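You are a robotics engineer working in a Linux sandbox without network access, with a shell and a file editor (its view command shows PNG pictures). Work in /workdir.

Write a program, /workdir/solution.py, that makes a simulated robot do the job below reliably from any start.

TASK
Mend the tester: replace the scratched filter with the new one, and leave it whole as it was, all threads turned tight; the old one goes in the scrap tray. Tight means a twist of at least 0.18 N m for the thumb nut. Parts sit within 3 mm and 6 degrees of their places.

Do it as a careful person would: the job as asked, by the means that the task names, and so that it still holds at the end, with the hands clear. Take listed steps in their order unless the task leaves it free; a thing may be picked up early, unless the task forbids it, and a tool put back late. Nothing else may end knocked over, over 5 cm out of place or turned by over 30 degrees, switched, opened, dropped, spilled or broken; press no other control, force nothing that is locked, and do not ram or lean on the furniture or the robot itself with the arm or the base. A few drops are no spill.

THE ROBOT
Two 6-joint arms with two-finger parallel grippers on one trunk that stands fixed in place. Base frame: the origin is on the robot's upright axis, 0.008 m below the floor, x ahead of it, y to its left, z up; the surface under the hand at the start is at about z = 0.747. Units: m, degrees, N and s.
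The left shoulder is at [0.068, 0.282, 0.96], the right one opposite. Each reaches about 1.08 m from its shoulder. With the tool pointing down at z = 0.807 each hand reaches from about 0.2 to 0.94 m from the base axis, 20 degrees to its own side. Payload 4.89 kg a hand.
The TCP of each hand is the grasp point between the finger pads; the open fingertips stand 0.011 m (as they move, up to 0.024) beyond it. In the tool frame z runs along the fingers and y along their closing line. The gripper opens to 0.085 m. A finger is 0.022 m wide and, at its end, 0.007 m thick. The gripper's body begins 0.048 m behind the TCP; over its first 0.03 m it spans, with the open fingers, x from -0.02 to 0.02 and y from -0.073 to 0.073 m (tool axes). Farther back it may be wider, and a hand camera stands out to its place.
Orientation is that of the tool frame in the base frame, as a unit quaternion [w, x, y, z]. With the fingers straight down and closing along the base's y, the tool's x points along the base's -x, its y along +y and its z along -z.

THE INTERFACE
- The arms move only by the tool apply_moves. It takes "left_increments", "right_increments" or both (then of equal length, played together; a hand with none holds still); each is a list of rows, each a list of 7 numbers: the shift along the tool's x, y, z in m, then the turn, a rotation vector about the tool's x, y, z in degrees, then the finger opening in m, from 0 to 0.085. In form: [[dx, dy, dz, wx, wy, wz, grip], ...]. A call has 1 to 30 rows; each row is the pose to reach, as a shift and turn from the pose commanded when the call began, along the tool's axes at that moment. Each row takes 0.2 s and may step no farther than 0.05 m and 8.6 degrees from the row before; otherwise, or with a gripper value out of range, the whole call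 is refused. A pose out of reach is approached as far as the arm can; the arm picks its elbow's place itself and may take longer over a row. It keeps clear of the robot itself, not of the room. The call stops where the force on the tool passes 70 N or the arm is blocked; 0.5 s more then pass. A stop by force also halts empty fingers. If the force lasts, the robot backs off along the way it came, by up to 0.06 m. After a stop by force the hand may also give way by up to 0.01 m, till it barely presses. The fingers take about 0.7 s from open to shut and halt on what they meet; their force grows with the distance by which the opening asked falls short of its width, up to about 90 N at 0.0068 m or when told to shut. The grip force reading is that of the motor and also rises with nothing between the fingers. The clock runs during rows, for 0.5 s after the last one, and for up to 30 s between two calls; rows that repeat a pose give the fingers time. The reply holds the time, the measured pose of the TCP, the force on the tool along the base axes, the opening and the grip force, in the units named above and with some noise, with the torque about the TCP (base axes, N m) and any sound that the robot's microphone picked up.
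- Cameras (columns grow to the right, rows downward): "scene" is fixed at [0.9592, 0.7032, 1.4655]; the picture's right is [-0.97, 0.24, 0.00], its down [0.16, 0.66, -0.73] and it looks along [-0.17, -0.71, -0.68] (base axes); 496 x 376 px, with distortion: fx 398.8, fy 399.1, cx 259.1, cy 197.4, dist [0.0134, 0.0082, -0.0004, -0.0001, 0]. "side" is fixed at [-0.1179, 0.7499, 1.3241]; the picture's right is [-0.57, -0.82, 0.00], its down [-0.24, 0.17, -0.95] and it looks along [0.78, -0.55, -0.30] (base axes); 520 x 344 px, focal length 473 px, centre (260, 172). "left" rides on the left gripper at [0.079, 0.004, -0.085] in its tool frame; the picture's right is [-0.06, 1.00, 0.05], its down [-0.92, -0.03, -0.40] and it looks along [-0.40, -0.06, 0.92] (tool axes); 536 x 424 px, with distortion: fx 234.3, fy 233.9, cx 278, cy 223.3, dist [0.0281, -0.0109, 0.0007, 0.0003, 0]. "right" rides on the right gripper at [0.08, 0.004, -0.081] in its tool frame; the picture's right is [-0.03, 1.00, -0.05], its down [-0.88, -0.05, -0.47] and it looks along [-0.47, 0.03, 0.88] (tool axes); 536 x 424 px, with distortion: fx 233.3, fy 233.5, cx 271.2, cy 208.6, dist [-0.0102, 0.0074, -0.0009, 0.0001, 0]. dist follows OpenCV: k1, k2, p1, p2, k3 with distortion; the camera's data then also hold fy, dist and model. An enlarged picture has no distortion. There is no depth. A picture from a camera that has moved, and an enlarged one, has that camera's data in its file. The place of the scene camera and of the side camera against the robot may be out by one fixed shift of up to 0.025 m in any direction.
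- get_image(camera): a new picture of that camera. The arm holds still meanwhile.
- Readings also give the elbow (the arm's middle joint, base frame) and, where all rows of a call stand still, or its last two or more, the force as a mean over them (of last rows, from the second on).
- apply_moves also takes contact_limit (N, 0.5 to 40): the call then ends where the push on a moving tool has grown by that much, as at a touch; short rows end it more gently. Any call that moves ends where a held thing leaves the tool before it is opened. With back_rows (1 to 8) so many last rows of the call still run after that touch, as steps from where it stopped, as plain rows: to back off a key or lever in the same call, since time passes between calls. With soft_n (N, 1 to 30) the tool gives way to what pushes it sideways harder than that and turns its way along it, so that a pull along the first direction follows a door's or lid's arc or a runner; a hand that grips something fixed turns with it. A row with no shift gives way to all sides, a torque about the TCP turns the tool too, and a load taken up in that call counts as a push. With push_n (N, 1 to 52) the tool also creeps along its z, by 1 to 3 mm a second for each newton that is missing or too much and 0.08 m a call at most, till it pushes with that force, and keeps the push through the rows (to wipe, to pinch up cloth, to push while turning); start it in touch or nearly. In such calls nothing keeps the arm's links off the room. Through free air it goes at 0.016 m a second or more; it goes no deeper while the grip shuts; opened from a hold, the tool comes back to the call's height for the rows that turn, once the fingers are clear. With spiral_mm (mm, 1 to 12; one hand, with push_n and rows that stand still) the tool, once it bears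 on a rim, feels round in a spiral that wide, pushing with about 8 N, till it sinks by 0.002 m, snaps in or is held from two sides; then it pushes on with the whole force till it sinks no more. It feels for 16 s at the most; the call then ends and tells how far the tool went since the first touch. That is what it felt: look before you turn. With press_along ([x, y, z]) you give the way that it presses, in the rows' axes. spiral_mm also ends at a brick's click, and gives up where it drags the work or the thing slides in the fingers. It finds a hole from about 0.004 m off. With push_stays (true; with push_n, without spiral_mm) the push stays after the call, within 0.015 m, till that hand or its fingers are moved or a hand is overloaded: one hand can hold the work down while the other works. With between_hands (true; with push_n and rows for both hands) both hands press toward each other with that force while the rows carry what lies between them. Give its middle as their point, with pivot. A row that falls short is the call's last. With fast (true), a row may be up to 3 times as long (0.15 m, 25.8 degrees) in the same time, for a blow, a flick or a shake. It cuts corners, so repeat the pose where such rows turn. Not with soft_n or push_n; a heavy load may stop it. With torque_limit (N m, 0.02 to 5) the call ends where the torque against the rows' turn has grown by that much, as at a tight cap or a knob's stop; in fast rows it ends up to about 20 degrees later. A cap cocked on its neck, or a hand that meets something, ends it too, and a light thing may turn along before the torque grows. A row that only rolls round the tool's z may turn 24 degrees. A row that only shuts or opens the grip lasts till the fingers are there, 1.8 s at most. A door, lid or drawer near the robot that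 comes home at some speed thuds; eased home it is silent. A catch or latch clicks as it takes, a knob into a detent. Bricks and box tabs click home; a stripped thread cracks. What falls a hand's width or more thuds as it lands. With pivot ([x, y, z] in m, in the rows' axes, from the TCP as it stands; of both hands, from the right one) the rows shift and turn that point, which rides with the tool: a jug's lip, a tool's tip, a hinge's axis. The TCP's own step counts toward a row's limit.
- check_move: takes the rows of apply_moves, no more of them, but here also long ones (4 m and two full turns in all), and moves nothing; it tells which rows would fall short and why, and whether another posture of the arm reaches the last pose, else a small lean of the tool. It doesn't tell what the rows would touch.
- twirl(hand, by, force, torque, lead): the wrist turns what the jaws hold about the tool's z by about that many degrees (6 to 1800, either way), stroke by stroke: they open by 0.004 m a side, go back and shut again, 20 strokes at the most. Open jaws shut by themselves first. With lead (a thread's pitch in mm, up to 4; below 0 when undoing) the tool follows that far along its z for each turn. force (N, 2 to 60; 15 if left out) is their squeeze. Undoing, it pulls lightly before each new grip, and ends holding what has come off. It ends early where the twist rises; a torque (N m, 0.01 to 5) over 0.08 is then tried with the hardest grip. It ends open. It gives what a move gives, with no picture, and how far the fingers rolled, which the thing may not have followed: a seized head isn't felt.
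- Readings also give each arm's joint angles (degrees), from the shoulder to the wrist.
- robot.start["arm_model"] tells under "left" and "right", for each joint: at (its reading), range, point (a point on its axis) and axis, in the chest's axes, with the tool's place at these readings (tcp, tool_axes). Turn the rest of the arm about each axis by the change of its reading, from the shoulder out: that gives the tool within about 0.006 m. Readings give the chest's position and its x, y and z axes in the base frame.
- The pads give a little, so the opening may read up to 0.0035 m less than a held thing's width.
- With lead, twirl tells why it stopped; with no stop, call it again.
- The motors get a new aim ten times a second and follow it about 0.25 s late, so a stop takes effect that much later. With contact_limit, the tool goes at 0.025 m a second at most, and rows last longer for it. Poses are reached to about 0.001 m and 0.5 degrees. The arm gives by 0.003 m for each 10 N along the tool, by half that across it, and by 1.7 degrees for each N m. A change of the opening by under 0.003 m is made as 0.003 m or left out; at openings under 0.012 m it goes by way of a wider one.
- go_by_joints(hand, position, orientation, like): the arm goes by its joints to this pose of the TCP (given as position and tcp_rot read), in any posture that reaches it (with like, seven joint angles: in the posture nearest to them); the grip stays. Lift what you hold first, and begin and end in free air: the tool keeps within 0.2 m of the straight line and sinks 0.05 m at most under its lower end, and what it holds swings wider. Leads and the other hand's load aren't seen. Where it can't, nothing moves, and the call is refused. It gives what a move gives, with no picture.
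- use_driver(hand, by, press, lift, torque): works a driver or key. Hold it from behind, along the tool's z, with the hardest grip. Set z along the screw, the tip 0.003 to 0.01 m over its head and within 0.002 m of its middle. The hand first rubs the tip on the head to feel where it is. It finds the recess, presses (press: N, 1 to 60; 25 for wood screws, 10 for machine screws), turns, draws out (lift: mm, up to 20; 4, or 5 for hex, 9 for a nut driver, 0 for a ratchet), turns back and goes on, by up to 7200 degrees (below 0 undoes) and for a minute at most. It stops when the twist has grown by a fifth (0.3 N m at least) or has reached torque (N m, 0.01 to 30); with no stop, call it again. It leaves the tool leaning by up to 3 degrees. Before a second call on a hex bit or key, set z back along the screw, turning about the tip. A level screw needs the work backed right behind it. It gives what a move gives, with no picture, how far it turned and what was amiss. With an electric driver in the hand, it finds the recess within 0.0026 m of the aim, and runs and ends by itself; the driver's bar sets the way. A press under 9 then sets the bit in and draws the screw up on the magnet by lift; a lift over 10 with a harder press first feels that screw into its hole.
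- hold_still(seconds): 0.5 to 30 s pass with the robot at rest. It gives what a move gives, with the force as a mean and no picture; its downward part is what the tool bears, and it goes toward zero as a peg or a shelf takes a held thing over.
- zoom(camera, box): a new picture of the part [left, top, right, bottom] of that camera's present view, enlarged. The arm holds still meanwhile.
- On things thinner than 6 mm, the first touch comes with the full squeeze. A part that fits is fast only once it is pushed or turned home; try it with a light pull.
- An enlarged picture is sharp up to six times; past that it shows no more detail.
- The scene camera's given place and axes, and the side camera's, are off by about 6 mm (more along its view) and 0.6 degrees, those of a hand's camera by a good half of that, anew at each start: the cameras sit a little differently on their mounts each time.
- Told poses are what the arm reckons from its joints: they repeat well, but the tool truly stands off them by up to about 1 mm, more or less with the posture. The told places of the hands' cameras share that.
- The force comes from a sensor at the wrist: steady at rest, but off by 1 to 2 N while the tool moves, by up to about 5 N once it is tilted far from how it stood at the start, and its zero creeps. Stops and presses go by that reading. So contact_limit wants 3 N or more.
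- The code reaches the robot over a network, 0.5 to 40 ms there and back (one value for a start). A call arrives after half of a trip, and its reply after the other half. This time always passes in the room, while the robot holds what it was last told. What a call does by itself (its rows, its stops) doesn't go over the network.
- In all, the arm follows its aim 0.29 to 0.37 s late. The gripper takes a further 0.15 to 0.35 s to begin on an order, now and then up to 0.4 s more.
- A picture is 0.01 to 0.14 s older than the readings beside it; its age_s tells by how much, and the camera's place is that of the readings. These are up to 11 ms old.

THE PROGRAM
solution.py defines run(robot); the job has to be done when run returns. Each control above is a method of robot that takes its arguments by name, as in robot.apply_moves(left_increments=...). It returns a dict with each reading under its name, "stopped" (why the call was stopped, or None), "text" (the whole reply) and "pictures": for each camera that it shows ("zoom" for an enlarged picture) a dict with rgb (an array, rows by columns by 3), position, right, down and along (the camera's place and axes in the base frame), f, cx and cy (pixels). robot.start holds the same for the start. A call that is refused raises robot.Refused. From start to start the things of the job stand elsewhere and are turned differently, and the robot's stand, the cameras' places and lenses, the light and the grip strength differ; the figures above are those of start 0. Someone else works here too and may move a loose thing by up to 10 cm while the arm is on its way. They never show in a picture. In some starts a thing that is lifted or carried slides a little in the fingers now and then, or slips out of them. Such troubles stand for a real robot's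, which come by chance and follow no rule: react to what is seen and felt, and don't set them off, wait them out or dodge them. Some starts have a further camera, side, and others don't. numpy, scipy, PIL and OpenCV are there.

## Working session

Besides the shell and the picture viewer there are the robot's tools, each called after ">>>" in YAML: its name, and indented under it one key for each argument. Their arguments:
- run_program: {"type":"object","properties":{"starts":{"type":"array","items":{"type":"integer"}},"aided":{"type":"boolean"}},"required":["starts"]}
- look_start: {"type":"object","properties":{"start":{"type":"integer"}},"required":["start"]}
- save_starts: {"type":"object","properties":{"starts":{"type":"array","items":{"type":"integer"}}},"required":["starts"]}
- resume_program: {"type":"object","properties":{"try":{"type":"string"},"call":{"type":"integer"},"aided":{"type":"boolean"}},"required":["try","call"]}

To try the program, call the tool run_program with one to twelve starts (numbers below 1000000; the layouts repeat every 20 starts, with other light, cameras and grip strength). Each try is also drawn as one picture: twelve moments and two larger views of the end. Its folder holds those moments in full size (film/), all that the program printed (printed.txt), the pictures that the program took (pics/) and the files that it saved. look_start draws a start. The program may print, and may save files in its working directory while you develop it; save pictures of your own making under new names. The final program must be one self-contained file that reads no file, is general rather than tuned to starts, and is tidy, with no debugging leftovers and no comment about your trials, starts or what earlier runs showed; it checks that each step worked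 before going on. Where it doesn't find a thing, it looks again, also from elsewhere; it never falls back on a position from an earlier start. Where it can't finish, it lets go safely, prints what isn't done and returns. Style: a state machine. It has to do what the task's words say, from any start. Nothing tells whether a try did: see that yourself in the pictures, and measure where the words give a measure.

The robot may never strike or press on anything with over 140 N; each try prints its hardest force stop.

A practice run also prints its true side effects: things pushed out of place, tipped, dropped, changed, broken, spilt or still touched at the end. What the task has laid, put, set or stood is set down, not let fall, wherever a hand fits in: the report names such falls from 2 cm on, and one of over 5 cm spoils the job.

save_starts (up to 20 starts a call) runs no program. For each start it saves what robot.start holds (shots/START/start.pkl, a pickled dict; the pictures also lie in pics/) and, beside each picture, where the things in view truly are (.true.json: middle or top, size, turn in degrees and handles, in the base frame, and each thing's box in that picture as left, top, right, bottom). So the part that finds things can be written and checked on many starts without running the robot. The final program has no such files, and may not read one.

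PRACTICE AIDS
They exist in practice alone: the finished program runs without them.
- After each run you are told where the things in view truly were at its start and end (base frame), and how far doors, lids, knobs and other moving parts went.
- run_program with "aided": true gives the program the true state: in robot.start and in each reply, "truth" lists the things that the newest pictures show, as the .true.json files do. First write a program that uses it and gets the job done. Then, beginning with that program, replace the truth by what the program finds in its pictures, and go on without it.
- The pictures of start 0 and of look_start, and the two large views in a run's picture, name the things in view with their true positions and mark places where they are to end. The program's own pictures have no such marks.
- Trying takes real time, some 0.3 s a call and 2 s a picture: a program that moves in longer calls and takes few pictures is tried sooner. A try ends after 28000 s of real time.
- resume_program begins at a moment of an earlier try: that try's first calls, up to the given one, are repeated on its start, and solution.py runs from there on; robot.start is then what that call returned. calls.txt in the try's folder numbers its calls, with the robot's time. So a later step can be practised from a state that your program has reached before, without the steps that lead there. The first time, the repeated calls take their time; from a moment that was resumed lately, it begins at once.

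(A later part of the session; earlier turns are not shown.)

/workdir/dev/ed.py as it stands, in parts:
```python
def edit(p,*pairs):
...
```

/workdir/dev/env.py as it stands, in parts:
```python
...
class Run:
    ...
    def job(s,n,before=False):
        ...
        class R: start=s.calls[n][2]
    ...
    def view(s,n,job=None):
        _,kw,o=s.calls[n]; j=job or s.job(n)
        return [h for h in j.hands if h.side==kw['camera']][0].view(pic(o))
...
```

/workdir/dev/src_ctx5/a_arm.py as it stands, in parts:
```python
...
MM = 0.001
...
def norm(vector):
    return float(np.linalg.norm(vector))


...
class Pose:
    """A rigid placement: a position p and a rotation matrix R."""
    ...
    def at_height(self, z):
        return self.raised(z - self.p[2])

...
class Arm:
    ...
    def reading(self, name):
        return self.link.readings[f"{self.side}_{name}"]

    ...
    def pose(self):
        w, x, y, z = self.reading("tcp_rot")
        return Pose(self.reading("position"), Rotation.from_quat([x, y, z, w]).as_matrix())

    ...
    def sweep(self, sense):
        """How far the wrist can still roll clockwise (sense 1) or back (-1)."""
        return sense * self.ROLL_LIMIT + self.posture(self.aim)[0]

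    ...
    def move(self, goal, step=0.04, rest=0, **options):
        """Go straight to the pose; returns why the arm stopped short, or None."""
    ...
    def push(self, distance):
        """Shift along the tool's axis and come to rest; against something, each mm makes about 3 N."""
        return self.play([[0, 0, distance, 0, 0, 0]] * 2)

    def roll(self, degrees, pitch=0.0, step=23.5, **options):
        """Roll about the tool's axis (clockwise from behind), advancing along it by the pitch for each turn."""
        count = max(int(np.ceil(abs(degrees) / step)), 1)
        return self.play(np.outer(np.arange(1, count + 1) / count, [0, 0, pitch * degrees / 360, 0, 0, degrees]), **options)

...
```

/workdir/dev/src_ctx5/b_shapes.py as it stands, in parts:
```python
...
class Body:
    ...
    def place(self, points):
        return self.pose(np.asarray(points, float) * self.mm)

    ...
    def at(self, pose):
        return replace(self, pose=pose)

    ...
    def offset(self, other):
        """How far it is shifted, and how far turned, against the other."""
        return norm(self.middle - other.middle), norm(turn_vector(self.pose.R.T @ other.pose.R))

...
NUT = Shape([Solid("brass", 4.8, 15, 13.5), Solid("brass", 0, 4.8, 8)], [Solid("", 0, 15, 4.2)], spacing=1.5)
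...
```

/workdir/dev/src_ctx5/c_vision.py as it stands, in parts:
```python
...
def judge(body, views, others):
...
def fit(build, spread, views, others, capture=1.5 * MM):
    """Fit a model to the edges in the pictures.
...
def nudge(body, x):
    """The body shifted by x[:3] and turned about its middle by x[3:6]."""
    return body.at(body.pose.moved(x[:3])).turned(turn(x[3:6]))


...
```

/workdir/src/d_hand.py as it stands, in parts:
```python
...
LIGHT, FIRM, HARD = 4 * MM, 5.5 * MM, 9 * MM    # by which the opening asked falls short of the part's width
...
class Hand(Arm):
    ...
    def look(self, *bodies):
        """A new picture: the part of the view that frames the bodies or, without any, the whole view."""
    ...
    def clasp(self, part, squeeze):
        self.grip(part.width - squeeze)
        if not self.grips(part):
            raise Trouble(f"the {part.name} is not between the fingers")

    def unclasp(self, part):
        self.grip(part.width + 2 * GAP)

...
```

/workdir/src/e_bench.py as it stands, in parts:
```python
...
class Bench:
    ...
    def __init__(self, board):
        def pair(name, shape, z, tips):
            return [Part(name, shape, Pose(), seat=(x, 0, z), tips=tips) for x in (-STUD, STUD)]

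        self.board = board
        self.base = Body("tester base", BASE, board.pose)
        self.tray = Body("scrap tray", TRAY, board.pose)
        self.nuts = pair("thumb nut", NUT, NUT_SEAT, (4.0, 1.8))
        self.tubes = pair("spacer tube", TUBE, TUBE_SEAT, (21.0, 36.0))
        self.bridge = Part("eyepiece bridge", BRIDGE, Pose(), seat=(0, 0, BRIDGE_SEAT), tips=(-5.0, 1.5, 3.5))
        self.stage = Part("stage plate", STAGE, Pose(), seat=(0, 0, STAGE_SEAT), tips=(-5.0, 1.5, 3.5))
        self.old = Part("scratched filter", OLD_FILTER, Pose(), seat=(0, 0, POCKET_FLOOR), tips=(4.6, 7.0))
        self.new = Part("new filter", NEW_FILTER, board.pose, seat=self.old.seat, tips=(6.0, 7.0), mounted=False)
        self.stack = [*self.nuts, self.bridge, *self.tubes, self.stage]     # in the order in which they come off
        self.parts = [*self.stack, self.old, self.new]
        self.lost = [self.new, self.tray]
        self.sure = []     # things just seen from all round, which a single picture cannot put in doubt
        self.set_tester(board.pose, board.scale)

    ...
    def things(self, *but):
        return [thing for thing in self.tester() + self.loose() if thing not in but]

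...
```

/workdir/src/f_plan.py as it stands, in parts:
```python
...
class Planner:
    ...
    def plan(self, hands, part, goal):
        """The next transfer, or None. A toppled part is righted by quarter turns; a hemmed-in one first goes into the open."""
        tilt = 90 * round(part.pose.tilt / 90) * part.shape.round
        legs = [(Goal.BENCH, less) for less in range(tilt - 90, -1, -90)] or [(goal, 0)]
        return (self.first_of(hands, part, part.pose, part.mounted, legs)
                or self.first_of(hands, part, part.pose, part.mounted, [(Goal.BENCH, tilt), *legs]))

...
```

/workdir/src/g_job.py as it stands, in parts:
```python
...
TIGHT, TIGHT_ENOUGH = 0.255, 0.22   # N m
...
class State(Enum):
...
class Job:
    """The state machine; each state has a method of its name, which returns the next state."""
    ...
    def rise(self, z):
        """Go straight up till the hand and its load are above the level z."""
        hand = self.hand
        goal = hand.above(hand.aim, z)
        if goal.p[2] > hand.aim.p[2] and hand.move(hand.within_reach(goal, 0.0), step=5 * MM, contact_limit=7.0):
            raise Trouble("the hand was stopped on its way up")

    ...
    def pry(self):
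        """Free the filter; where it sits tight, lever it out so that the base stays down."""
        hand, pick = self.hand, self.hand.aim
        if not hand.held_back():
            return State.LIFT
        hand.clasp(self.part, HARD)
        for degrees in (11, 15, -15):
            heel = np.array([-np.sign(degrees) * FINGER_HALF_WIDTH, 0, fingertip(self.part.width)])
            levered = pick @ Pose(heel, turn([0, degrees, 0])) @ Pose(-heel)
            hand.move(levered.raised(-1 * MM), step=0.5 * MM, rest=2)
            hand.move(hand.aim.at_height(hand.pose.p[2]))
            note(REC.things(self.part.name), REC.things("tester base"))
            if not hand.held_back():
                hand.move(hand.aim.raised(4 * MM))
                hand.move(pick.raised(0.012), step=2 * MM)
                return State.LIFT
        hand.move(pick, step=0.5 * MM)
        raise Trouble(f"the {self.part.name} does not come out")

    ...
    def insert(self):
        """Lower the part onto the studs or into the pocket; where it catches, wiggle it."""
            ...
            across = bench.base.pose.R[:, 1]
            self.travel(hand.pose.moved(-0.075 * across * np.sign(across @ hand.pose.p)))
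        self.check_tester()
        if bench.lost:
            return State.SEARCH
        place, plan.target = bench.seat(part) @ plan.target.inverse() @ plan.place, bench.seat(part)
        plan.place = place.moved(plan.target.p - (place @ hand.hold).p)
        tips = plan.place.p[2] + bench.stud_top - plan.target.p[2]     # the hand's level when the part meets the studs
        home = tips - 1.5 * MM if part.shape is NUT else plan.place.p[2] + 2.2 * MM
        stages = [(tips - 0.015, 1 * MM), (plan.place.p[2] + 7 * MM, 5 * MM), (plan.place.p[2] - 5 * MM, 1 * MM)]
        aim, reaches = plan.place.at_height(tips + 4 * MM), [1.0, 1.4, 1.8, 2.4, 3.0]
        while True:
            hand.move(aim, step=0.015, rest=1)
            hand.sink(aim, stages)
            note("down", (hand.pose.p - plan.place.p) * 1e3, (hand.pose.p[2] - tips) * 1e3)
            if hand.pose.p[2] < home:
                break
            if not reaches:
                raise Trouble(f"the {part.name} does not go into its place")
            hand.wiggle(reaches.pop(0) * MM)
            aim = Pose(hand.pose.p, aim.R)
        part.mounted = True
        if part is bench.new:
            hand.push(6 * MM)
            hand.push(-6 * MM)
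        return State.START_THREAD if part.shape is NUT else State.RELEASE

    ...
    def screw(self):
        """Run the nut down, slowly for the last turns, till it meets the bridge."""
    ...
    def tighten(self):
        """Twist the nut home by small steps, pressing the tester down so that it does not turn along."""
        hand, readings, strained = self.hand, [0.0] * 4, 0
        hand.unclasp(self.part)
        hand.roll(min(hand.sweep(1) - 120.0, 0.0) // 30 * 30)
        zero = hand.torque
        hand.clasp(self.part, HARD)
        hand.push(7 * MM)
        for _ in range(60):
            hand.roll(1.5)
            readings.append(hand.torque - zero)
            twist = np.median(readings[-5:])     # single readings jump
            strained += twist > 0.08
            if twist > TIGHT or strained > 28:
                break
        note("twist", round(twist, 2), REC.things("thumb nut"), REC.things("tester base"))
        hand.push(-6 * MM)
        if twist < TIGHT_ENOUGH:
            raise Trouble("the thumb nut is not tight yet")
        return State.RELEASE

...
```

```bash
cd /workdir && cat > dev/t_slid.py <<'E'
exec(open('/workdir/dev/env.py').read())
for spec in sys.argv[1:]:
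    name,n=spec.split(':'); n=int(n); r=Run(name); j=r.job(n,before=True); h=j.hand
    part,tool=h.load,h.pose; expected=part.at(tool@h.hold); views=[r.view(n,j)]
    T=[t for t in r.calls[n][2]['truth'] if t['name']==part.name]; t=min(T,key=lambda t:norm(expected.middle-t['centre']))
    print(spec,part.name,'true',((t['centre']-expected.middle)@tool.R*1e3).round(1),t['tilt'])
    def fitted(x,z,pitch):
        def build(more):
            slide=more+[x*MM,0,z*MM,0,pitch,0]
            return [nudge(expected,np.r_[tool.R@slide[:3],tool.R@slide[3:]])],Pose()
        return judge(build(fit(build,[1*MM,0.2*MM,2*MM,0,2,0],views,[],1.2*MM))[0][0],views,[])
    M=[fitted(0,0,0)]+sorted([fitted(*s) for s in product((-3,0,3),(-3,0,3,6,9),(-7,0,7))],key=lambda m:-m.edges)[:5]
    for m in M: print('   ',((m.body.middle-expected.middle)@tool.R*1e3).round(1),round(m.body.offset(expected)[1],1),round(m.edges,2))
E
python dev/t_slid.py 023_start106:332 023_start106:335 023_start106:357 023_start105:428 023_start105:451; grep -h "^hold stage\|^hold eyep" runs/023_start*/log.txt | awk '{printf "%s; ", substr($0,6)}' | sed 's/stage plate/S/g;s/eyepiece bridge/B/g;s/  */ /g'
```

```text
023_start106:332 spacer tube true [-0.2  0.9  7.9] 0
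    [ 1.2 -0.   1.3] 4.1 0.71
    [-2.4 -0.1  5.7] 8.3 0.92
    [ 0.2 -0.1  7.3] 0.2 0.91
    [-1.6 -0.2 10.4] 0.8 0.89
    [-0.2 -0.1  8. ] 0.0 0.89
    [-3.  -0.1  6.8] 8.8 0.86
023_start106:335 spacer tube true [0.1 0.6 7.2] 4
    [0.8 0.1 3.5] 2.1 0.89
    [0.1 0.1 7.2] 0.3 0.94
    [-1.8  0.1 10.4] 0.8 0.92
    [-0.3  0.1  7.9] 0.0 0.92
    [-3.4  0.1  9.2] 6.3 0.89
    [1.1 0.1 9.9] 5.5 0.89
023_start106:357 spacer tube true [-1.1  1.   6.2] 1
    [ 0.1 -0.   2.6] 0.9 0.97
    [-2.1 -0.   8.3] 0.0 1.0
    [-1.1 -0.   6.7] 0.8 1.0
    [-3.3 -0.   5.7] 6.3 0.97
    [-3.6 -0.   8.5] 3.7 0.97
    [-1.3  0.   2.5] 4.9 0.97
023_start105:428 stage plate true [ 0.6 -0.1 -0.6] 0
    [ 0.2 -0.2 -0.4] 0.3 0.84
    [ 0.2 -0.2 -0.5] 0.7 0.87
    [ 0.2 -0.2 -0.5] 0.7 0.87
    [ 0.3 -0.2 -0.5] 0.7 0.87
    [ 0.2 -0.2 -0.4] 0.5 0.87
    [ 0.2 -0.2 -0.4] 0.5 0.86
023_start105:451 stage plate true [ 0.2 -0.3  1.9] 0
    [ 0.3 -0.   2.1] 0.3 0.63
    [ 0.3 -0.   2.1] 0.3 0.64
    [ 0.3 -0.   2.1] 0.3 0.64
    [ 0.3 -0.   2.1] 0.2 0.64
    [ 0.3 -0.   2.1] 0.3 0.64
    [ 0.3 -0.   2.1] 0.3 0.64
B [-0.4 -0.1 -0.3] 0.1 0.94; S [ 0.1 -0. 0.1] 0.5 0.85; S [-0.5 -0.3 1. ] 0.5 0.79; B [ 0.4 -0.1 0.2] 0.1 0.87; B [-0.3 0.2 0.5] 0.1 0.92; S [-0.1 -0.1 -0. ] 0.8 0.8; S [-0.3 -0.1 0.1] 0.7 0.82; B [-0.4 0. 0.7] 0.6 0.88; B [-0.7 -0. 0. ] 0.0 0.94; S [-0.7 -0. -0. ] 0.2 0.87; S [-0.5 -0.1 1.4] 0.0 0.85; B [ 0.1 -0. 0.4] 0.4 0.9; B [0.4 0. 0.1] 0.2 0.88; S [ 0.2 -0.1 0.5] 0.9 0.81; S [-0.4 -0.2 1.2] 0.4 0.86; B [ 0. -0.4 0.4] 0.3 0.97; B [ 0.1 0. -0.3] 0.4 0.89; S [-0.4 0.2 -1. ] 0.9 0.76; S [0.4 0.3 0.1] 1.1 0.8; B [ 0. 0.3 -0.8] 0.3 0.81; B [ 0.3 -0.7 0.7] 0.1 0.95; S [ 0.8 -0.3 -0.1] 0.3 0.76; S [ 0.2 -0.2 -0.4] 0.3 0.86; S [ 0.3 -0. 2.1] 0.3 0.64; S [ 0.1 -0.3 5. ] 0.7 0.84; S [-0.1 -0.1 -0.1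] 0.0 0.82; B [ 1. -0.2 0.1] 0.0 0.86; B [ 0. -0.1 -0.2] 0.2 0.92; S [-0. -0.2 -0.5] 0.3 0.88; S [ 0.5 0.1 -0.2] 0.3 0.89; B [ 0.1 -0.2 -0.1] 0.1 0.93; B [ 0.2 -0. -0.2] 0.4 0.84; S [ 0.3 0.1 -0.5] 0.4 0.77; S [-0.3 0. 0.3] 0.7 0.75; B [-0.3 0.1 -0.5] 0.3 0.85; B [-0.3 0.2 0.5] 0.0 0.92; S [-0.7 0.1 0.2] 0.7 0.85; S [-0.6 -0. 0.8] 0.4 0.9; B [-0.6 0.1 0.7] 0.0 0.87; B [-0.1 0.1 0.7] 0.3 0.87; S [ 0.2 -0.1 -0.3] 0.9 0.78; S [-0.4 -0.1 0.6] 0.8 0.66; B [-0.4 -0. 0.2] 0.7 0.82; 
```

```bash
cd /workdir && cat dev/ed.py && cat > dev/exp8.py <<'E'
# twist against push: where the base or the pads slip
def _press(hand,force):
    for _ in range(6):
        missing=force-(hand.reading("contact_force")[2]-hand.unloaded)
        if abs(missing)<1.5: break
        hand.push(missing*0.35*MM)
def _unscrew(self):
    hand=self.hand; self.screw(); z=hand.pose.p[2]
    for P in (6,13,22,32):
        hand.unclasp(self.part); hand.move(hand.aim.at_height(z)); hand.roll(hand.sweep(-1)); zero=hand.torque; hand.clasp(self.part,HARD); _press(hand,P); T=[]; s0=hand.pose.p[2]-z; a=hand.aim.p[2]-z
        for i in range(16):
            hand.roll(1.5); T.append(round(100*(hand.torque-zero)))
            if np.median(([0,0]+T)[-3:])>50: break
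        F=hand.reading("contact_force")[2]; s=hand.pose.p[2]-z; g=hand.reading('gripper_force')
        _press(hand,0); hand.look()
        print(P,'g',g,'aim %.1f sink %.1f %.1f F %.0f'%(a*1e3,s0*1e3,s*1e3,F),'yaw',[t['yaw'] for t in REC.things('tester base')],*T)
    hand.unclasp(self.part); hand.load=None; self.rise(self.bench.stud_top+0.03)
    return State.END
Job.unscrew=_unscrew
E
python dev/build.py exp=dev/exp8.py
```

```text
def edit(p,*pairs):
    p='/workdir/'+p; s=open(p).read()
    for a,b in pairs:
        if isinstance(a,tuple):
            i=s.index(a[0]); k=s.index(a[1],i+1) if a[1] else len(s); s=s[:i]+b+s[k:]
        else:
            assert a in s,(p,a); s=s.replace(a,b)
    open(p,'w').write(s)
1972 lines
```

>>> run_program:
  starts: [100,103,104,26]
  aided: true

```text
start 100: the program ran to its end; ended at 157 s after 129 calls; force stops 0; side effects: none; picture: runs/024_start100/film.png
truly, at the start (base frame, m): tester base middle [0.877, 0.11, 0.818], turned -101.0 degrees; new filter middle [0.983, 0.058, 0.763], turned 33.0 degrees; stage plate middle [0.877, 0.11, 0.804], turned -101.0 degrees; eyepiece bridge middle [0.877, 0.11, 0.869], turned -101.0 degrees; spacer tube middle [0.889, 0.166, 0.833], turned -101.0 degrees; spacer tube middle [0.866, 0.055, 0.833], turned -101.0 degrees; thumb nut middle [0.889, 0.166, 0.874], turned 58.0 degrees; thumb nut middle [0.866, 0.055, 0.874], turned 120.0 degrees; scratched filter middle [0.877, 0.11, 0.794], turned -101.0 degrees; scrap top [0.909, -0.178, 0.762], turned -83.0 degrees; scrap tray middle [0.909, -0.178, 0.768], turned -83.0 degrees; teal cloth middle [0.925, -0.382, 0.771], its own corners [[0.915, -0.34, 0.752], [0.834, -0.36, 0.766], [0.894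, -0.336, 0.801], [1.06, -0.371, 0.748]], 18% lying open
truly, at the end (base frame, m): tester base middle [0.861, 0.117, 0.818], turned -121.0 degrees; new filter middle [0.982, 0.058, 0.763], turned 33.0 degrees; stage plate middle [0.861, 0.117, 0.804], turned -121.0 degrees; eyepiece bridge middle [0.861, 0.117, 0.869], turned -121.0 degrees; spacer tube middle [0.89, 0.165, 0.833], turned -121.0 degrees; spacer tube middle [0.832, 0.069, 0.833], turned -121.0 degrees; thumb nut middle [0.89, 0.165, 0.874], turned -147.0 degrees; thumb nut middle [0.832, 0.069, 0.874], turned 100.0 degrees; scratched filter middle [0.861, 0.117, 0.794], turned -121.0 degrees; scrap top [0.908, -0.178, 0.762], turned -83.0 degrees; work board middle [0.885, 0.084, 0.759], turned -86.0 degrees; leaflet middle [1.137, 0.223, 0.88], turned -84.0 degrees; scrap tray middle [0.908, -0.178, 0.768], turned -83.0 degrees
6 g 53.8 aim -3.0 sink -0.1 -0.4 F 3 yaw [-111.0] 13 22 15 23 19 26 27 22 19 24 21 14 17 20 20 13
13 g 54.7 aim -6.3 sink 0.1 -0.4 F 11 yaw [-120.0] 17 28 34 27 26 27 29 28 33 31 23 33 40 43 38 45
22 g 51.7 aim -13.1 sink -0.3 -3.2 F 16 yaw [-121.0] 33 24 16 14 21 17 20 17 24 29 20 25 34 44 56 65
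32 g 53.9 aim -21.2 sink -3.1 -3.2 F 31 yaw [-121.0] 51 72

start 103: the program ran to its end; ended at 157 s after 126 calls; force stops 0; side effects: none; picture: runs/024_start103/film.png
truly, at the start (base frame, m): tester base middle [0.694, -0.093, 0.808], turned -108.0 degrees; new filter middle [0.708, -0.242, 0.753], turned -136.0 degrees; stage plate middle [0.694, -0.093, 0.794], turned -108.0 degrees; eyepiece bridge middle [0.694, -0.093, 0.858], turned -108.0 degrees; spacer tube middle [0.711, -0.04, 0.823], turned -108.0 degrees; spacer tube middle [0.676, -0.147, 0.823], turned -108.0 degrees; thumb nut middle [0.711, -0.04, 0.864], turned 18.0 degrees; thumb nut middle [0.676, -0.147, 0.864], turned 85.0 degrees; scratched filter middle [0.694, -0.093, 0.783], turned -108.0 degrees; scrap top [0.694, -0.381, 0.752], turned -72.0 degrees; scrap tray middle [0.694, -0.381, 0.759], turned -72.0 degrees; teal cloth middle [0.68, -0.56, 0.761], its own corners [[0.677, -0.517, 0.742], [0.594, -0.523, 0.756], [0.658, -0.51, 0.791], [0.815, -0.571, 0.738]], 18% lying open; work board middle [0.708, -0.109, 0.749], turned -95.0 degrees
truly, at the end (base frame, m): tester base middle [0.694, -0.093, 0.808], turned -108.0 degrees; new filter middle [0.708, -0.242, 0.753], turned -136.0 degrees; stage plate middle [0.694, -0.092, 0.794], turned -108.0 degrees; eyepiece bridge middle [0.694, -0.092, 0.858], turned -108.0 degrees; spacer tube middle [0.711, -0.039, 0.823], turned -108.0 degrees; spacer tube middle [0.676, -0.146, 0.823], turned -108.0 degrees; thumb nut middle [0.712, -0.039, 0.863], turned -144.0 degrees; thumb nut middle [0.676, -0.146, 0.864], turned 85.0 degrees; scratched filter middle [0.694, -0.093, 0.783], turned -108.0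 degrees; scrap top [0.694, -0.381, 0.752], turned -72.0 degrees; work board middle [0.709, -0.109, 0.749], turned -95.0 degrees; leaflet middle [0.965, -0.051, 0.87], turned -94.0 degrees; scrap tray middle [0.694, -0.381, 0.759], turned -72.0 degrees
6 g 25.8 aim -3.0 sink -0.3 -0.5 F 6 yaw [-108.0] 9 10 11 12 13 16 18 20 22 21 23 27 30 29 31 31
13 g 27.5 aim -7.2 sink -0.3 -2.4 F 10 yaw [-108.0] 33 36 42 40 37 30 34 34 34 34 31 30 32 30 28 27
22 g 27.1 aim -12.0 sink -0.3 -2.7 F 16 yaw [-108.0] 18 19 24 31 38 39 35 24 26 24 28 37 43 48 25 36
32 g 27.8 aim -19.3 sink -2.7 -2.8 F 32 yaw [-108.0] 35 43 66 59

start 104: the program ran to its end; ended at 158 s after 130 calls; force stops 0; side effects: none; picture: runs/024_start104/film.png
truly, at the start (base frame, m): tester base middle [0.733, 0.089, 0.805], turned -92.0 degrees; new filter middle [0.694, -0.062, 0.749], turned -136.0 degrees; stage plate middle [0.733, 0.089, 0.79], turned -92.0 degrees; eyepiece bridge middle [0.733, 0.089, 0.857], turned -92.0 degrees; spacer tube middle [0.736, 0.147, 0.821], turned -92.0 degrees; spacer tube middle [0.731, 0.031, 0.821], turned -92.0 degrees; thumb nut middle [0.736, 0.147, 0.862], turned -92.0 degrees; thumb nut middle [0.731, 0.031, 0.862], turned -92.0 degrees; scratched filter middle [0.733, 0.089, 0.78], turned -92.0 degrees; scrap top [0.749, -0.195, 0.747], turned -101.0 degrees; scrap tray middle [0.749, -0.195, 0.754], turned -101.0 degrees; yellow t-shirt middle [0.683, 0.567, 0.764], its own corners (two of the hem, then the upper outer ends) [[0.68, 0.646, 0.734], [0.687, 0.574, 0.734], [0.585, 0.519, 0.733], [0.761, 0.621, 0.733]], the middle of its top edge [0.66, 0.483, 0.737], 21% lying open; work board middle [0.688, 0.017, 0.744],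 turned -84.0 degrees; teal cloth middle [0.662, -0.51, 0.756], its own corners [[0.658, -0.467, 0.737], [0.575, -0.476, 0.751], [0.638, -0.46, 0.786], [0.797, -0.516, 0.733]], 18% lying open; leaflet middle [0.963, 0.032, 0.865], turned -91.0 degrees
truly, at the end (base frame, m): tester base middle [0.733, 0.089, 0.805], turned -93.0 degrees; new filter middle [0.694, -0.062, 0.749], turned -136.0 degrees; stage plate middle [0.733, 0.089, 0.79], turned -93.0 degrees; eyepiece bridge middle [0.733, 0.089, 0.857], turned -93.0 degrees; spacer tube middle [0.737, 0.146, 0.82], turned -93.0 degrees; spacer tube middle [0.73, 0.031, 0.821], turned -93.0 degrees; thumb nut middle [0.737, 0.147, 0.862], turned -129.0 degrees; thumb nut middle [0.73, 0.031, 0.862], turned -93.0 degrees; scratched filter middle [0.733, 0.089, 0.78], turned -93.0 degrees; scrap top [0.749, -0.195, 0.747], turned -101.0 degrees; work board middle [0.688, 0.017, 0.744], turned -84.0 degrees; leaflet middle [0.963, 0.032, 0.865], turned -91.0 degrees; scrap tray middle [0.749, -0.195, 0.754], turned -101.0 degrees; teal cloth middle [0.662, -0.51, 0.756], its own corners [[0.658, -0.467, 0.737], [0.575, -0.476, 0.751], [0.638, -0.46, 0.786], [0.797, -0.516, 0.733]], 18% lying open
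6 g 30.7 aim -2.9 sink 0.1 0.0 F 6 yaw [-93.0] 12 13 14 18 12 21 25 28 27 33 38 35 37 41 42 42
13 g 35.5 aim -5.9 sink 0.0 -1.5 F 7 yaw [-93.0] 29 29 27 15 23 20 25 16 24 25 31 43 45 48 54 53
22 g 34.1 aim -11.3 sink 0.2 -3.4 F 15 yaw [-93.0] 32 32 32 28 24 16 14 18 19 17 15 22 25 21 20 19
32 g 36.4 aim -19.0 sink -2.7 -3.5 F 28 yaw [-93.0] 21 45 33 31 62 39 53

start 26: the program ran to its end; ended at 163 s after 133 calls; force stops 0; side effects: none; picture: runs/024_start26/film.png
truly, at the start (base frame, m): tester base middle [0.705, -0.054, 0.822], turned -82.0 degrees; new filter middle [0.735, -0.257, 0.765], turned -41.0 degrees; stage plate middle [0.705, -0.054, 0.807], turned -82.0 degrees; eyepiece bridge middle [0.705, -0.054, 0.874], turned -82.0 degrees; spacer tube middle [0.697, 0.004, 0.838], turned -82.0 degrees; spacer tube middle [0.713, -0.112, 0.838], turned -82.0 degrees; thumb nut middle [0.697, 0.004, 0.88], turned -82.0 degrees; thumb nut middle [0.713, -0.112, 0.88], turned -82.0 degrees; scratched filter middle [0.705, -0.054, 0.796], turned -82.0 degrees; scrap top [0.662, -0.393, 0.763], turned 123.0 degrees; scrap tray middle [0.662, -0.393, 0.77], turned 123.0 degrees
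truly, at the end (base frame, m): tester base middle [0.693, -0.054, 0.822], turned -95.0 degrees; new filter middle [0.735, -0.257, 0.765], turned -41.0 degrees; stage plate middle [0.693, -0.054, 0.807], turned -95.0 degrees; eyepiece bridge middle [0.693, -0.054, 0.874], turned -95.0 degrees; spacer tube middle [0.698, 0.004, 0.838], turned -95.0 degrees; spacer tube middle [0.688, -0.112, 0.838], turned -95.0 degrees; thumb nut middle [0.698, 0.004, 0.88], turned -140.0 degrees; thumb nut middle [0.688, -0.112, 0.88], turned -96.0 degrees; scratched filter middle [0.693, -0.054, 0.796], turned -95.0 degrees; scrap top [0.662, -0.393, 0.763], turned 123.0 degrees; work board middle [0.696, -0.119, 0.761], turned -99.0 degrees; leaflet middle [0.974, -0.145, 0.881], turned -102.0 degrees; scrap tray middle [0.662, -0.393, 0.77], turned 123.0 degrees
6 g 35.6 aim -1.8 sink 0.1 -0.1 F 6 yaw [-90.0] 11 9 18 21 22 26 23 25 21 22 28 36 34 28 30 19
13 g 33.2 aim -6.4 sink -0.1 -1.7 F 9 yaw [-91.0] 35 37 37 38 33 34 31 30 28 25 21 17 13 25 28 31
22 g 33.2 aim -11.4 sink 0.3 -3.8 F 15 yaw [-92.0] 34 35 38 33 36 34 30 27 14 22 15 23 22 12 9 21
32 g 34.2 aim -19.8 sink -4.1 -4.3 F 28 yaw [-95.0] 17 22 20 19 22 28 37 44 45 56 28 40 59 65
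```

```bash
cd /workdir && cp -r src dev/src_ctx6 && python - <<'E'
import sys; sys.path.insert(0,'/workdir/dev')
from ed import edit
edit('src/g_job.py',
("""        hand.clasp(self.part, HARD)
        hand.push(7 * MM)
""","""        hand.clasp(self.part, HARD)
        push = np.interp(hand.reading("gripper_force"), (30, 55), (7 * MM, 11 * MM))     # as much as the pads bear
        lowest = hand.pose.p[2] - 2 * MM
        hand.push(push)
"""),
("if twist > TIGHT or strained > 28:","if twist > TIGHT or strained > 28 or hand.pose.p[2] < lowest:"),
("""        hand.push(-6 * MM)
        if twist <""","""        hand.push(1 * MM - push)
        if twist <"""),
("""        home = tips - 1.5 * MM if part.shape is NUT else plan.place.p[2] + 2.2 * MM
""","""        home = tips - 1.5 * MM if part.shape is NUT else plan.place.p[2] + (2.2 if part is bench.new else 9) * MM
"""))
edit('src/a_arm.py',("each mm makes about 3 N","each mm makes about 2 N"))
E
python dev/build.py
```

```text
1954 lines
```

>>> run_program:
  starts: [110,111,112,113,114,115,116,117,118,119]
  aided: true

```text
start 110: the program ran to its end; ended at 1786 s after 817 calls; force stops 0; side effects: none; picture: runs/025_start110/film.png
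truly, at the start (base frame, m): tester base middle [0.82, -0.011, 0.806], turned -105.0 degrees; new filter middle [0.783, -0.187, 0.75], turned -109.0 degrees; stage plate middle [0.82, -0.011, 0.792], turned -105.0 degrees; eyepiece bridge middle [0.82, -0.011, 0.858], turned -105.0 degrees; spacer tube middle [0.835, 0.045, 0.822], turned -105.0 degrees; spacer tube middle [0.805, -0.068, 0.822], turned -105.0 degrees; thumb nut middle [0.835, 0.045, 0.864], turned 131.0 degrees; thumb nut middle [0.805, -0.068, 0.864], turned 127.0 degrees; scratched filter middle [0.82, -0.011, 0.781], turned -105.0 degrees; scrap top [0.736, -0.282, 0.748], turned 127.0 degrees; scrap tray middle [0.736, -0.282, 0.755], turned 127.0 degrees; work board middle [0.781, -0.02, 0.746], turned -103.0 degrees; teal cloth middle [0.656, -0.571, 0.757], its own corners [[0.659, -0.528, 0.738], [0.576, -0.522, 0.752], [0.641, -0.518, 0.787], [0.788, -0.601, 0.734]], 18% lying open
truly, at the end (base frame, m): tester base middle [0.82, -0.013, 0.806], turned -105.0 degrees; new filter middle [0.82, -0.013, 0.781], turned -80.0 degrees; stage plate middle [0.82, -0.013, 0.792], turned -105.0 degrees; eyepiece bridge middle [0.821, -0.013, 0.858], turned -105.0 degrees; spacer tube middle [0.836, 0.043, 0.822], turned -106.0 degrees; spacer tube middle [0.805, -0.068, 0.822], turned -106.0 degrees; thumb nut middle [0.651, -0.27, 0.755], turned 151.0 degrees; thumb nut middle [0.805, -0.069, 0.864], turned 159.0 degrees; scratched filter middle [0.739, -0.284, 0.754], turned -154.0 degrees; scrap top [0.738, -0.285, 0.748], turned 130.0 degrees
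carry: stopped on the way: stopped in row 6 (left hand): the held thing left the tool; the commanded pose is now the measured one
carry: stopped on the way: stopped in row 6 (left hand): the held thing left the tool; the commanded pose is now the measured one
search: the thumb nut was not found
search: the thumb nut was not found
Not done: the thumb nut was not fitted.

start 111: the program ran to its end; ended at 924 s after 547 calls; force stops 0; side effects: none; picture: runs/025_start111/film.png
truly, at the start (base frame, m): tester base middle [0.607, 0.097, 0.801], turned -110.0 degrees; new filter middle [0.715, -0.129, 0.747], turned -82.0 degrees; stage plate middle [0.607, 0.097, 0.787], turned -110.0 degrees; eyepiece bridge middle [0.607, 0.097, 0.852], turned -110.0 degrees; spacer tube middle [0.626, 0.149, 0.817], turned -110.0 degrees; spacer tube middle [0.588, 0.044, 0.817], turned -110.0 degrees; thumb nut middle [0.626, 0.149, 0.857], turned -110.0 degrees; thumb nut middle [0.588, 0.044, 0.857], turned -1.0 degrees; scratched filter middle [0.607, 0.097, 0.777], turned -110.0 degrees; scrap top [0.622, -0.209, 0.746], turned -172.0 degrees; scrap tray middle [0.622, -0.209, 0.752], turned -172.0 degrees; yellow t-shirt middle [0.612, 0.571, 0.763], its own corners (two of the hem, then the upper outer ends) [[0.609, 0.65, 0.733], [0.616, 0.578, 0.733], [0.512, 0.525, 0.733], [0.69, 0.624, 0.733]], the middle of its top edge [0.586, 0.488, 0.737], 21% lying open; work board middle [0.606, 0.06, 0.743], turned -90.0 degrees; leaflet middle [0.874, 0.052, 0.864], turned -91.0 degrees
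truly, at the end (base frame, m): tester base middle [0.607, 0.097, 0.801], turned -110.0 degrees; new filter middle [0.607, 0.097, 0.777], turned -42.0 degrees; stage plate middle [0.607, 0.097, 0.787], turned -110.0 degrees; eyepiece bridge middle [0.608, 0.096, 0.851], turned -110.0 degrees; spacer tube middle [0.627, 0.149, 0.817], turned -95.0 degrees; spacer tube middle [0.589, 0.044, 0.817], turned -110.0 degrees; thumb nut middle [0.626, 0.149, 0.857], turned -72.0 degrees; thumb nut middle [0.588, 0.044, 0.857], turned 39.0 degrees; scratched filter middle [0.622, -0.206, 0.751], turned 174.0 degrees; scrap top [0.623, -0.209, 0.746], turned -172.0 degrees; teal cloth middle [0.569, -0.505, 0.755], its own corners [[0.565, -0.462, 0.736], [0.482, -0.469, 0.75], [0.546, -0.455, 0.785], [0.704, -0.513, 0.732]], 18% lying open; yellow t-shirt middle [0.612, 0.571, 0.763], its own corners (two of the hem, then the upper outer ends) [[0.609, 0.65, 0.733], [0.616, 0.578, 0.733], [0.512, 0.525, 0.733], [0.69, 0.624, 0.733]], the middle of its top edge [0.586, 0.488, 0.737], 21% lying open; scrap tray middle [0.623, -0.209, 0.752], turned -172.0 degrees

start 112: the program ran to its end; ended at 955 s after 558 calls; force stops 0; side effects: none; picture: runs/025_start112/film.png
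truly, at the start (base frame, m): tester base middle [0.727, -0.027, 0.815], turned -105.0 degrees; new filter middle [0.821, -0.141, 0.758], turned -143.0 degrees; stage plate middle [0.727, -0.027, 0.8], turned -105.0 degrees; eyepiece bridge middle [0.727, -0.027, 0.868], turned -105.0 degrees; spacer tube middle [0.742, 0.03, 0.831], turned -105.0 degrees; spacer tube middle [0.711, -0.083, 0.831], turned -105.0 degrees; thumb nut middle [0.742, 0.03, 0.874], turned -146.0 degrees; thumb nut middle [0.711, -0.083, 0.876], turned -154.0 degrees; scratched filter middle [0.727, -0.027, 0.789], turned -105.0 degrees; scrap top [0.688, -0.332, 0.756], turned -23.0 degrees; scrap tray middle [0.688, -0.332, 0.763], turned -23.0 degrees; teal cloth middle [0.617, -0.529, 0.765], its own corners [[0.619, -0.486, 0.746], [0.536, -0.482, 0.76], [0.601, -0.476, 0.795], [0.749, -0.556, 0.742]], 18% lying open; work board middle [0.733, -0.052, 0.754], turned -101.0 degrees
truly, at the end (base frame, m): tester base middle [0.726, -0.026, 0.815], turned -105.0 degrees; new filter middle [0.727, -0.026, 0.79], turned -102.0 degrees; stage plate middle [0.726, -0.026, 0.8], turned -105.0 degrees; eyepiece bridge middle [0.727, -0.026, 0.868], turned -105.0 degrees; spacer tube middle [0.742, 0.031, 0.831], turned -106.0 degrees; spacer tube middle [0.711, -0.083, 0.831], turned -120.0 degrees; thumb nut middle [0.742, 0.031, 0.873], turned -69.0 degrees; thumb nut middle [0.711, -0.083, 0.873], turned -36.0 degrees; scratched filter middle [0.69, -0.332, 0.762], turned -113.0 degrees; scrap top [0.688, -0.332, 0.756], turned -23.0 degrees; teal cloth middle [0.617, -0.529, 0.765], its own corners [[0.619, -0.486, 0.746], [0.536, -0.482, 0.76], [0.601, -0.476, 0.795], [0.749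, -0.556, 0.742]], 18% lying open; scrap tray middle [0.688, -0.332, 0.763], turned -23.0 degrees

start 113: the program ran to its end; ended at 1077 s after 620 calls; force stops 0; side effects: none; picture: runs/025_start113/film.png
truly, at the start (base frame, m): tester base middle [0.641, 0.283, 0.819], turned -75.0 degrees; new filter middle [0.676, 0.115, 0.764], turned -76.0 degrees; stage plate middle [0.641, 0.283, 0.805], turned -75.0 degrees; eyepiece bridge middle [0.641, 0.283, 0.87], turned -75.0 degrees; spacer tube middle [0.626, 0.338, 0.834], turned -75.0 degrees; spacer tube middle [0.655, 0.228, 0.834], turned -75.0 degrees; thumb nut middle [0.626, 0.338, 0.876], turned 134.0 degrees; thumb nut middle [0.655, 0.228, 0.875], turned -75.0 degrees; scratched filter middle [0.641, 0.283, 0.794], turned -75.0 degrees; scrap top [0.729, -0.011, 0.762], turned -51.0 degrees; yellow t-shirt middle [0.605, 0.718, 0.78], its own corners (two of the hem, then the upper outer ends) [[0.591, 0.797, 0.749], [0.608, 0.726, 0.749], [0.513, 0.659, 0.749], [0.675, 0.782, 0.749]], the middle of its top edge [0.591, 0.633, 0.753], 21% lying open
truly, at the end (base frame, m): tester base middle [0.641, 0.282, 0.819], turned -76.0 degrees; new filter middle [0.641, 0.282, 0.794], turned -109.0 degrees; stage plate middle [0.641, 0.283, 0.805], turned -76.0 degrees; eyepiece bridge middle [0.642, 0.282, 0.87], turned -76.0 degrees; spacer tube middle [0.627, 0.337, 0.834], turned -45.0 degrees; spacer tube middle [0.655, 0.227, 0.834], turned -76.0 degrees; thumb nut middle [0.627, 0.337, 0.875], turned -53.0 degrees; thumb nut middle [0.655, 0.227, 0.875], turned 128.0 degrees; scratched filter middle [0.731, -0.011, 0.768], turned -35.0 degrees; scrap top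 [0.729, -0.011, 0.762], turned -51.0 degrees; work board middle [0.648, 0.236, 0.76], turned -73.0 degrees; teal cloth middle [0.714, -0.353, 0.771], its own corners [[0.704, -0.311, 0.753], [0.623, -0.33, 0.766], [0.684, -0.306, 0.801], [0.848, -0.342, 0.749]], 18% lying open
carry: stopped on the way: stopped in row 6 (left hand): the held thing left the tool; the commanded pose is now the measured one
carry: stopped on the way: stopped in row 9 (left hand): the held thing left the tool; the commanded pose is now the measured one

start 114: the program ran to its end; ended at 1062 s after 613 calls; force stops 0; side effects: none; picture: runs/025_start114/film.png
truly, at the start (base frame, m): tester base middle [0.761, 0.091, 0.812], turned -69.0 degrees; new filter middle [0.788, -0.025, 0.755], turned -128.0 degrees; stage plate middle [0.761, 0.091, 0.797], turned -69.0 degrees; eyepiece bridge middle [0.761, 0.091, 0.865], turned -69.0 degrees; spacer tube middle [0.74, 0.146, 0.828], turned -69.0 degrees; spacer tube middle [0.782, 0.036, 0.828], turned -69.0 degrees; thumb nut middle [0.74, 0.146, 0.872], turned 90.0 degrees; thumb nut middle [0.782, 0.036, 0.87], turned -69.0 degrees; scratched filter middle [0.761, 0.091, 0.787], turned -69.0 degrees; scrap top [0.739, -0.142, 0.753], turned -10.0 degrees; scrap tray middle [0.739, -0.142, 0.76], turned -10.0 degrees; work board middle [0.689, 0.129, 0.751], turned -83.0 degrees; teal cloth middle [0.69, -0.378, 0.762], its own corners [[0.682, -0.336, 0.743], [0.6, -0.351, 0.757], [0.661, -0.33, 0.792], [0.825, -0.373, 0.739]], 18% lying open
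truly, at the end (base frame, m): tester base middle [0.761, 0.091, 0.812], turned -73.0 degrees; new filter middle [0.761, 0.09, 0.787], turned -132.0 degrees; stage plate middle [0.761, 0.091, 0.797], turned -73.0 degrees; eyepiece bridge middle [0.761, 0.091, 0.865], turned -73.0 degrees; spacer tube middle [0.744, 0.147, 0.828], turned -73.0 degrees; spacer tube middle [0.779, 0.034, 0.828], turned -72.0 degrees; thumb nut middle [0.744, 0.147, 0.87], turned 137.0 degrees; thumb nut middle [0.778, 0.034, 0.87], turned 140.0 degrees; scratched filter middle [0.738, -0.152, 0.759], turned -83.0 degrees; scrap top [0.739, -0.142, 0.753], turned -10.0 degrees; teal cloth middle [0.69, -0.378, 0.762], its own corners [[0.682, -0.336, 0.743], [0.6, -0.351, 0.757], [0.661, -0.33, 0.792], [0.825, -0.373, 0.739]], 18% lying open
carry: stopped on the way: stopped in row 6 (left hand): the held thing left the tool; the commanded pose is now the measured one

start 115: the program ran to its end; ended at 1015 s after 574 calls; force stops 0; side effects: none; picture: runs/025_start115/film.png
truly, at the start (base frame, m): tester base middle [0.71, 0.039, 0.803], turned -88.0 degrees; new filter middle [0.796, 0.027, 0.747], turned 54.0 degrees; stage plate middle [0.71, 0.039, 0.789], turned -88.0 degrees; eyepiece bridge middle [0.71, 0.039, 0.856], turned -88.0 degrees; spacer tube middle [0.708, 0.097, 0.819], turned -88.0 degrees; spacer tube middle [0.711, -0.019, 0.819], turned -88.0 degrees; thumb nut middle [0.708, 0.097, 0.861], turned 97.0 degrees; thumb nut middle [0.711, -0.019, 0.863], turned 120.0 degrees; scratched filter middle [0.71, 0.039, 0.778], turned -88.0 degrees; scrap top [0.798, -0.217, 0.745], turned -100.0 degrees; scrap tray middle [0.798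, -0.217, 0.752], turned -100.0 degrees; work board middle [0.698, -0.019, 0.743], turned -86.0 degrees
truly, at the end (base frame, m): tester base middle [0.71, 0.041, 0.803], turned -89.0 degrees; new filter middle [0.71, 0.04, 0.778], turned 112.0 degrees; stage plate middle [0.71, 0.041, 0.789], turned -89.0 degrees; eyepiece bridge middle [0.71, 0.041, 0.855], turned -89.0 degrees; spacer tube middle [0.709, 0.099, 0.819], turned -104.0 degrees; spacer tube middle [0.712, -0.017, 0.819], turned -104.0 degrees; thumb nut middle [0.709, 0.099, 0.861], turned -3.0 degrees; thumb nut middle [0.711, -0.017, 0.861], turned 49.0 degrees; scratched filter middle [0.8, -0.216, 0.751], turned -114.0 degrees

start 116: the program ran to its end; ended at 1138 s after 624 calls; force stops 0; side effects: none; picture: runs/025_start116/film.png
truly, at the start (base frame, m): tester base middle [0.735, -0.027, 0.81], turned -140.0 degrees; new filter middle [0.738, -0.235, 0.753], turned -51.0 degrees; stage plate middle [0.735, -0.027, 0.796], turned -140.0 degrees; eyepiece bridge middle [0.735, -0.027, 0.864], turned -140.0 degrees; spacer tube middle [0.78, 0.012, 0.827], turned -140.0 degrees; spacer tube middle [0.689, -0.065, 0.827], turned -140.0 degrees; thumb nut middle [0.78, 0.012, 0.87], turned 3.0 degrees; thumb nut middle [0.689, -0.065, 0.872], turned -110.0 degrees; scratched filter middle [0.735, -0.027, 0.785], turned -140.0 degrees; scrap top [0.633, -0.229, 0.751], turned 58.0 degrees; scrap tray middle [0.633, -0.229, 0.758], turned 58.0 degrees; work board middle [0.729, -0.069, 0.749], turned -106.0 degrees; teal cloth middle [0.589, -0.593, 0.76], its own corners [[0.595, -0.551, 0.741], [0.513, -0.539, 0.755], [0.578, -0.539, 0.79], [0.719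, -0.632, 0.737]], 18% lying open
truly, at the end (base frame, m): tester base middle [0.736, -0.026, 0.81], turned -140.0 degrees; new filter middle [0.735, -0.027, 0.785], turned -39.0 degrees; stage plate middle [0.737, -0.026, 0.796], turned -140.0 degrees; eyepiece bridge middle [0.737, -0.026, 0.864], turned -140.0 degrees; spacer tube middle [0.781, 0.011, 0.827], turned -140.0 degrees; spacer tube middle [0.691, -0.064, 0.827], turned -141.0 degrees; thumb nut middle [0.781, 0.012, 0.869], turned -176.0 degrees; thumb nut middle [0.691, -0.065, 0.869], turned -38.0 degrees; scratched filter middle [0.632, -0.23, 0.757], turned -122.0 degrees; scrap top [0.633, -0.229, 0.751], turned 58.0 degrees; teal cloth middle [0.589, -0.593, 0.76], its own corners [[0.595, -0.551, 0.741], [0.513, -0.539, 0.755], [0.578, -0.539, 0.79], [0.719, -0.632, 0.737]], 18% lying open; scrap tray middle [0.633, -0.229, 0.758], turned 58.0 degrees
carry: stopped on the way: stopped in row 11 (left hand): the held thing left the tool; the commanded pose is now the measured one

start 117: the program ran to its end; ended at 976 s after 591 calls; force stops 0; side effects: none; picture: runs/025_start117/film.png
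truly, at the start (base frame, m): tester base middle [0.781, 0.014, 0.807], turned -60.0 degrees; new filter middle [0.755, -0.116, 0.753], turned 28.0 degrees; stage plate middle [0.781, 0.014, 0.793], turned -60.0 degrees; eyepiece bridge middle [0.781, 0.014, 0.858], turned -60.0 degrees; spacer tube middle [0.753, 0.062, 0.822], turned -60.0 degrees; spacer tube middle [0.809, -0.035, 0.822], turned -60.0 degrees; thumb nut middle [0.753, 0.062, 0.864], turned -9.0 degrees; thumb nut middle [0.809, -0.035, 0.864], turned 128.0 degrees; scratched filter middle [0.781, 0.014, 0.783], turned -60.0 degrees; scrap top [0.735, -0.276, 0.751], turned 60.0 degrees; scrap tray middle [0.735, -0.276, 0.758], turned 60.0 degrees; work board middle [0.765, -0.014, 0.749], turned -100.0 degrees
truly, at the end (base frame, m): tester base middle [0.781, 0.013, 0.807], turned -61.0 degrees; new filter middle [0.781, 0.013, 0.783], turned -38.0 degrees; stage plate middle [0.781, 0.014, 0.793], turned -61.0 degrees; eyepiece bridge middle [0.781, 0.014, 0.857], turned -61.0 degrees; spacer tube middle [0.754, 0.063, 0.822], turned -60.0 degrees; spacer tube middle [0.809, -0.036, 0.822], turned -61.0 degrees; thumb nut middle [0.754, 0.062, 0.863], turned 89.0 degrees; thumb nut middle [0.809, -0.036, 0.863], turned -138.0 degrees; scratched filter middle [0.738, -0.276, 0.757], turned -14.0 degrees; scrap top [0.735, -0.276, 0.751], turned 60.0 degrees; teal cloth middle [0.633, -0.555, 0.76], its own corners [[0.634, -0.511, 0.742], [0.551, -0.508, 0.755], [0.616, -0.502, 0.79], [0.765, -0.58, 0.738]], 18% lying open
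tighten: the thumb nut is not tight yet

start 118: the program ran to its end; ended at 1036 s after 571 calls; force stops 0; side effects: none; picture: runs/025_start118/film.png
truly, at the start (base frame, m): tester base middle [0.763, 0.101, 0.815], turned -75.0 degrees; new filter middle [0.777, -0.029, 0.76], turned 59.0 degrees; stage plate middle [0.763, 0.101, 0.8], turned -75.0 degrees; eyepiece bridge middle [0.763, 0.101, 0.866], turned -75.0 degrees; spacer tube middle [0.748, 0.156, 0.83], turned -75.0 degrees; spacer tube middle [0.778, 0.046, 0.83], turned -75.0 degrees; thumb nut middle [0.748, 0.156, 0.871], turned -75.0 degrees; thumb nut middle [0.778, 0.046, 0.872], turned -133.0 degrees; scratched filter middle [0.763, 0.101, 0.79], turned -75.0 degrees; scrap top [0.873, -0.129, 0.758], turned 115.0 degrees; work board middle [0.784, 0.081, 0.755], turned -79.0 degrees
truly, at the end (base frame, m): tester base middle [0.763, 0.102, 0.815], turned -76.0 degrees; new filter middle [0.762, 0.101, 0.79], turned -178.0 degrees; stage plate middle [0.762, 0.101, 0.8], turned -76.0 degrees; eyepiece bridge middle [0.763, 0.102, 0.866], turned -76.0 degrees; spacer tube middle [0.748, 0.157, 0.83], turned -76.0 degrees; spacer tube middle [0.777, 0.046, 0.83], turned -75.0 degrees; thumb nut middle [0.749, 0.157, 0.871], turned -110.0 degrees; thumb nut middle [0.777, 0.046, 0.871], turned -140.0 degrees; scratched filter middle [0.877, -0.131, 0.763], turned -169.0 degrees; scrap top [0.873, -0.129, 0.758], turned 115.0 degrees

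start 119: the program ran to its end; ended at 1086 s after 652 calls; force stops 0; side effects: none; picture: runs/025_start119/film.png
truly, at the start (base frame, m): tester base middle [0.82, 0.139, 0.817], turned -67.0 degrees; new filter middle [0.833, -0.099, 0.759], turned -102.0 degrees; stage plate middle [0.82, 0.139, 0.802], turned -67.0 degrees; eyepiece bridge middle [0.82, 0.139, 0.871], turned -67.0 degrees; spacer tube middle [0.797, 0.194, 0.833], turned -67.0 degrees; spacer tube middle [0.843, 0.084, 0.833], turned -67.0 degrees; thumb nut middle [0.797, 0.194, 0.876], turned -67.0 degrees; thumb nut middle [0.843, 0.083, 0.876], turned -67.0 degrees; scratched filter middle [0.82, 0.139, 0.791], turned -67.0 degrees; scrap top [0.804, -0.219, 0.757], turned -123.0 degrees; scrap tray middle [0.804, -0.219, 0.764], turned -123.0 degrees; yellow t-shirt middle [0.741, 0.554, 0.774], its own corners (two of the hem, then the upper outer ends) [[0.728, 0.632, 0.744], [0.744, 0.561, 0.743], [0.649, 0.494, 0.743], [0.811, 0.617, 0.743]], the middle of its top edge [0.727, 0.468, 0.747], 21% lying open; work board middle [0.78, 0.057, 0.755], turned -85.0 degrees
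truly, at the end (base frame, m): tester base middle [0.82, 0.139, 0.817], turned -68.0 degrees; new filter middle [0.819, 0.139, 0.791], turned 140.0 degrees; stage plate middle [0.819, 0.139, 0.802], turned -68.0 degrees; eyepiece bridge middle [0.82, 0.14, 0.871], turned -68.0 degrees; spacer tube middle [0.798, 0.195, 0.833], turned -68.0 degrees; spacer tube middle [0.842, 0.084, 0.833], turned -69.0 degrees; thumb nut middle [0.797, 0.195, 0.876], turned 18.0 degrees; thumb nut middle [0.842, 0.084, 0.876], turned 43.0 degrees; scratched filter middle [0.801, -0.219, 0.763], turned 128.0 degrees; scrap top [0.804, -0.219, 0.757], turned -123.0 degrees
pry: the scratched filter does not come out
tighten: the thumb nut is not tight yet
```

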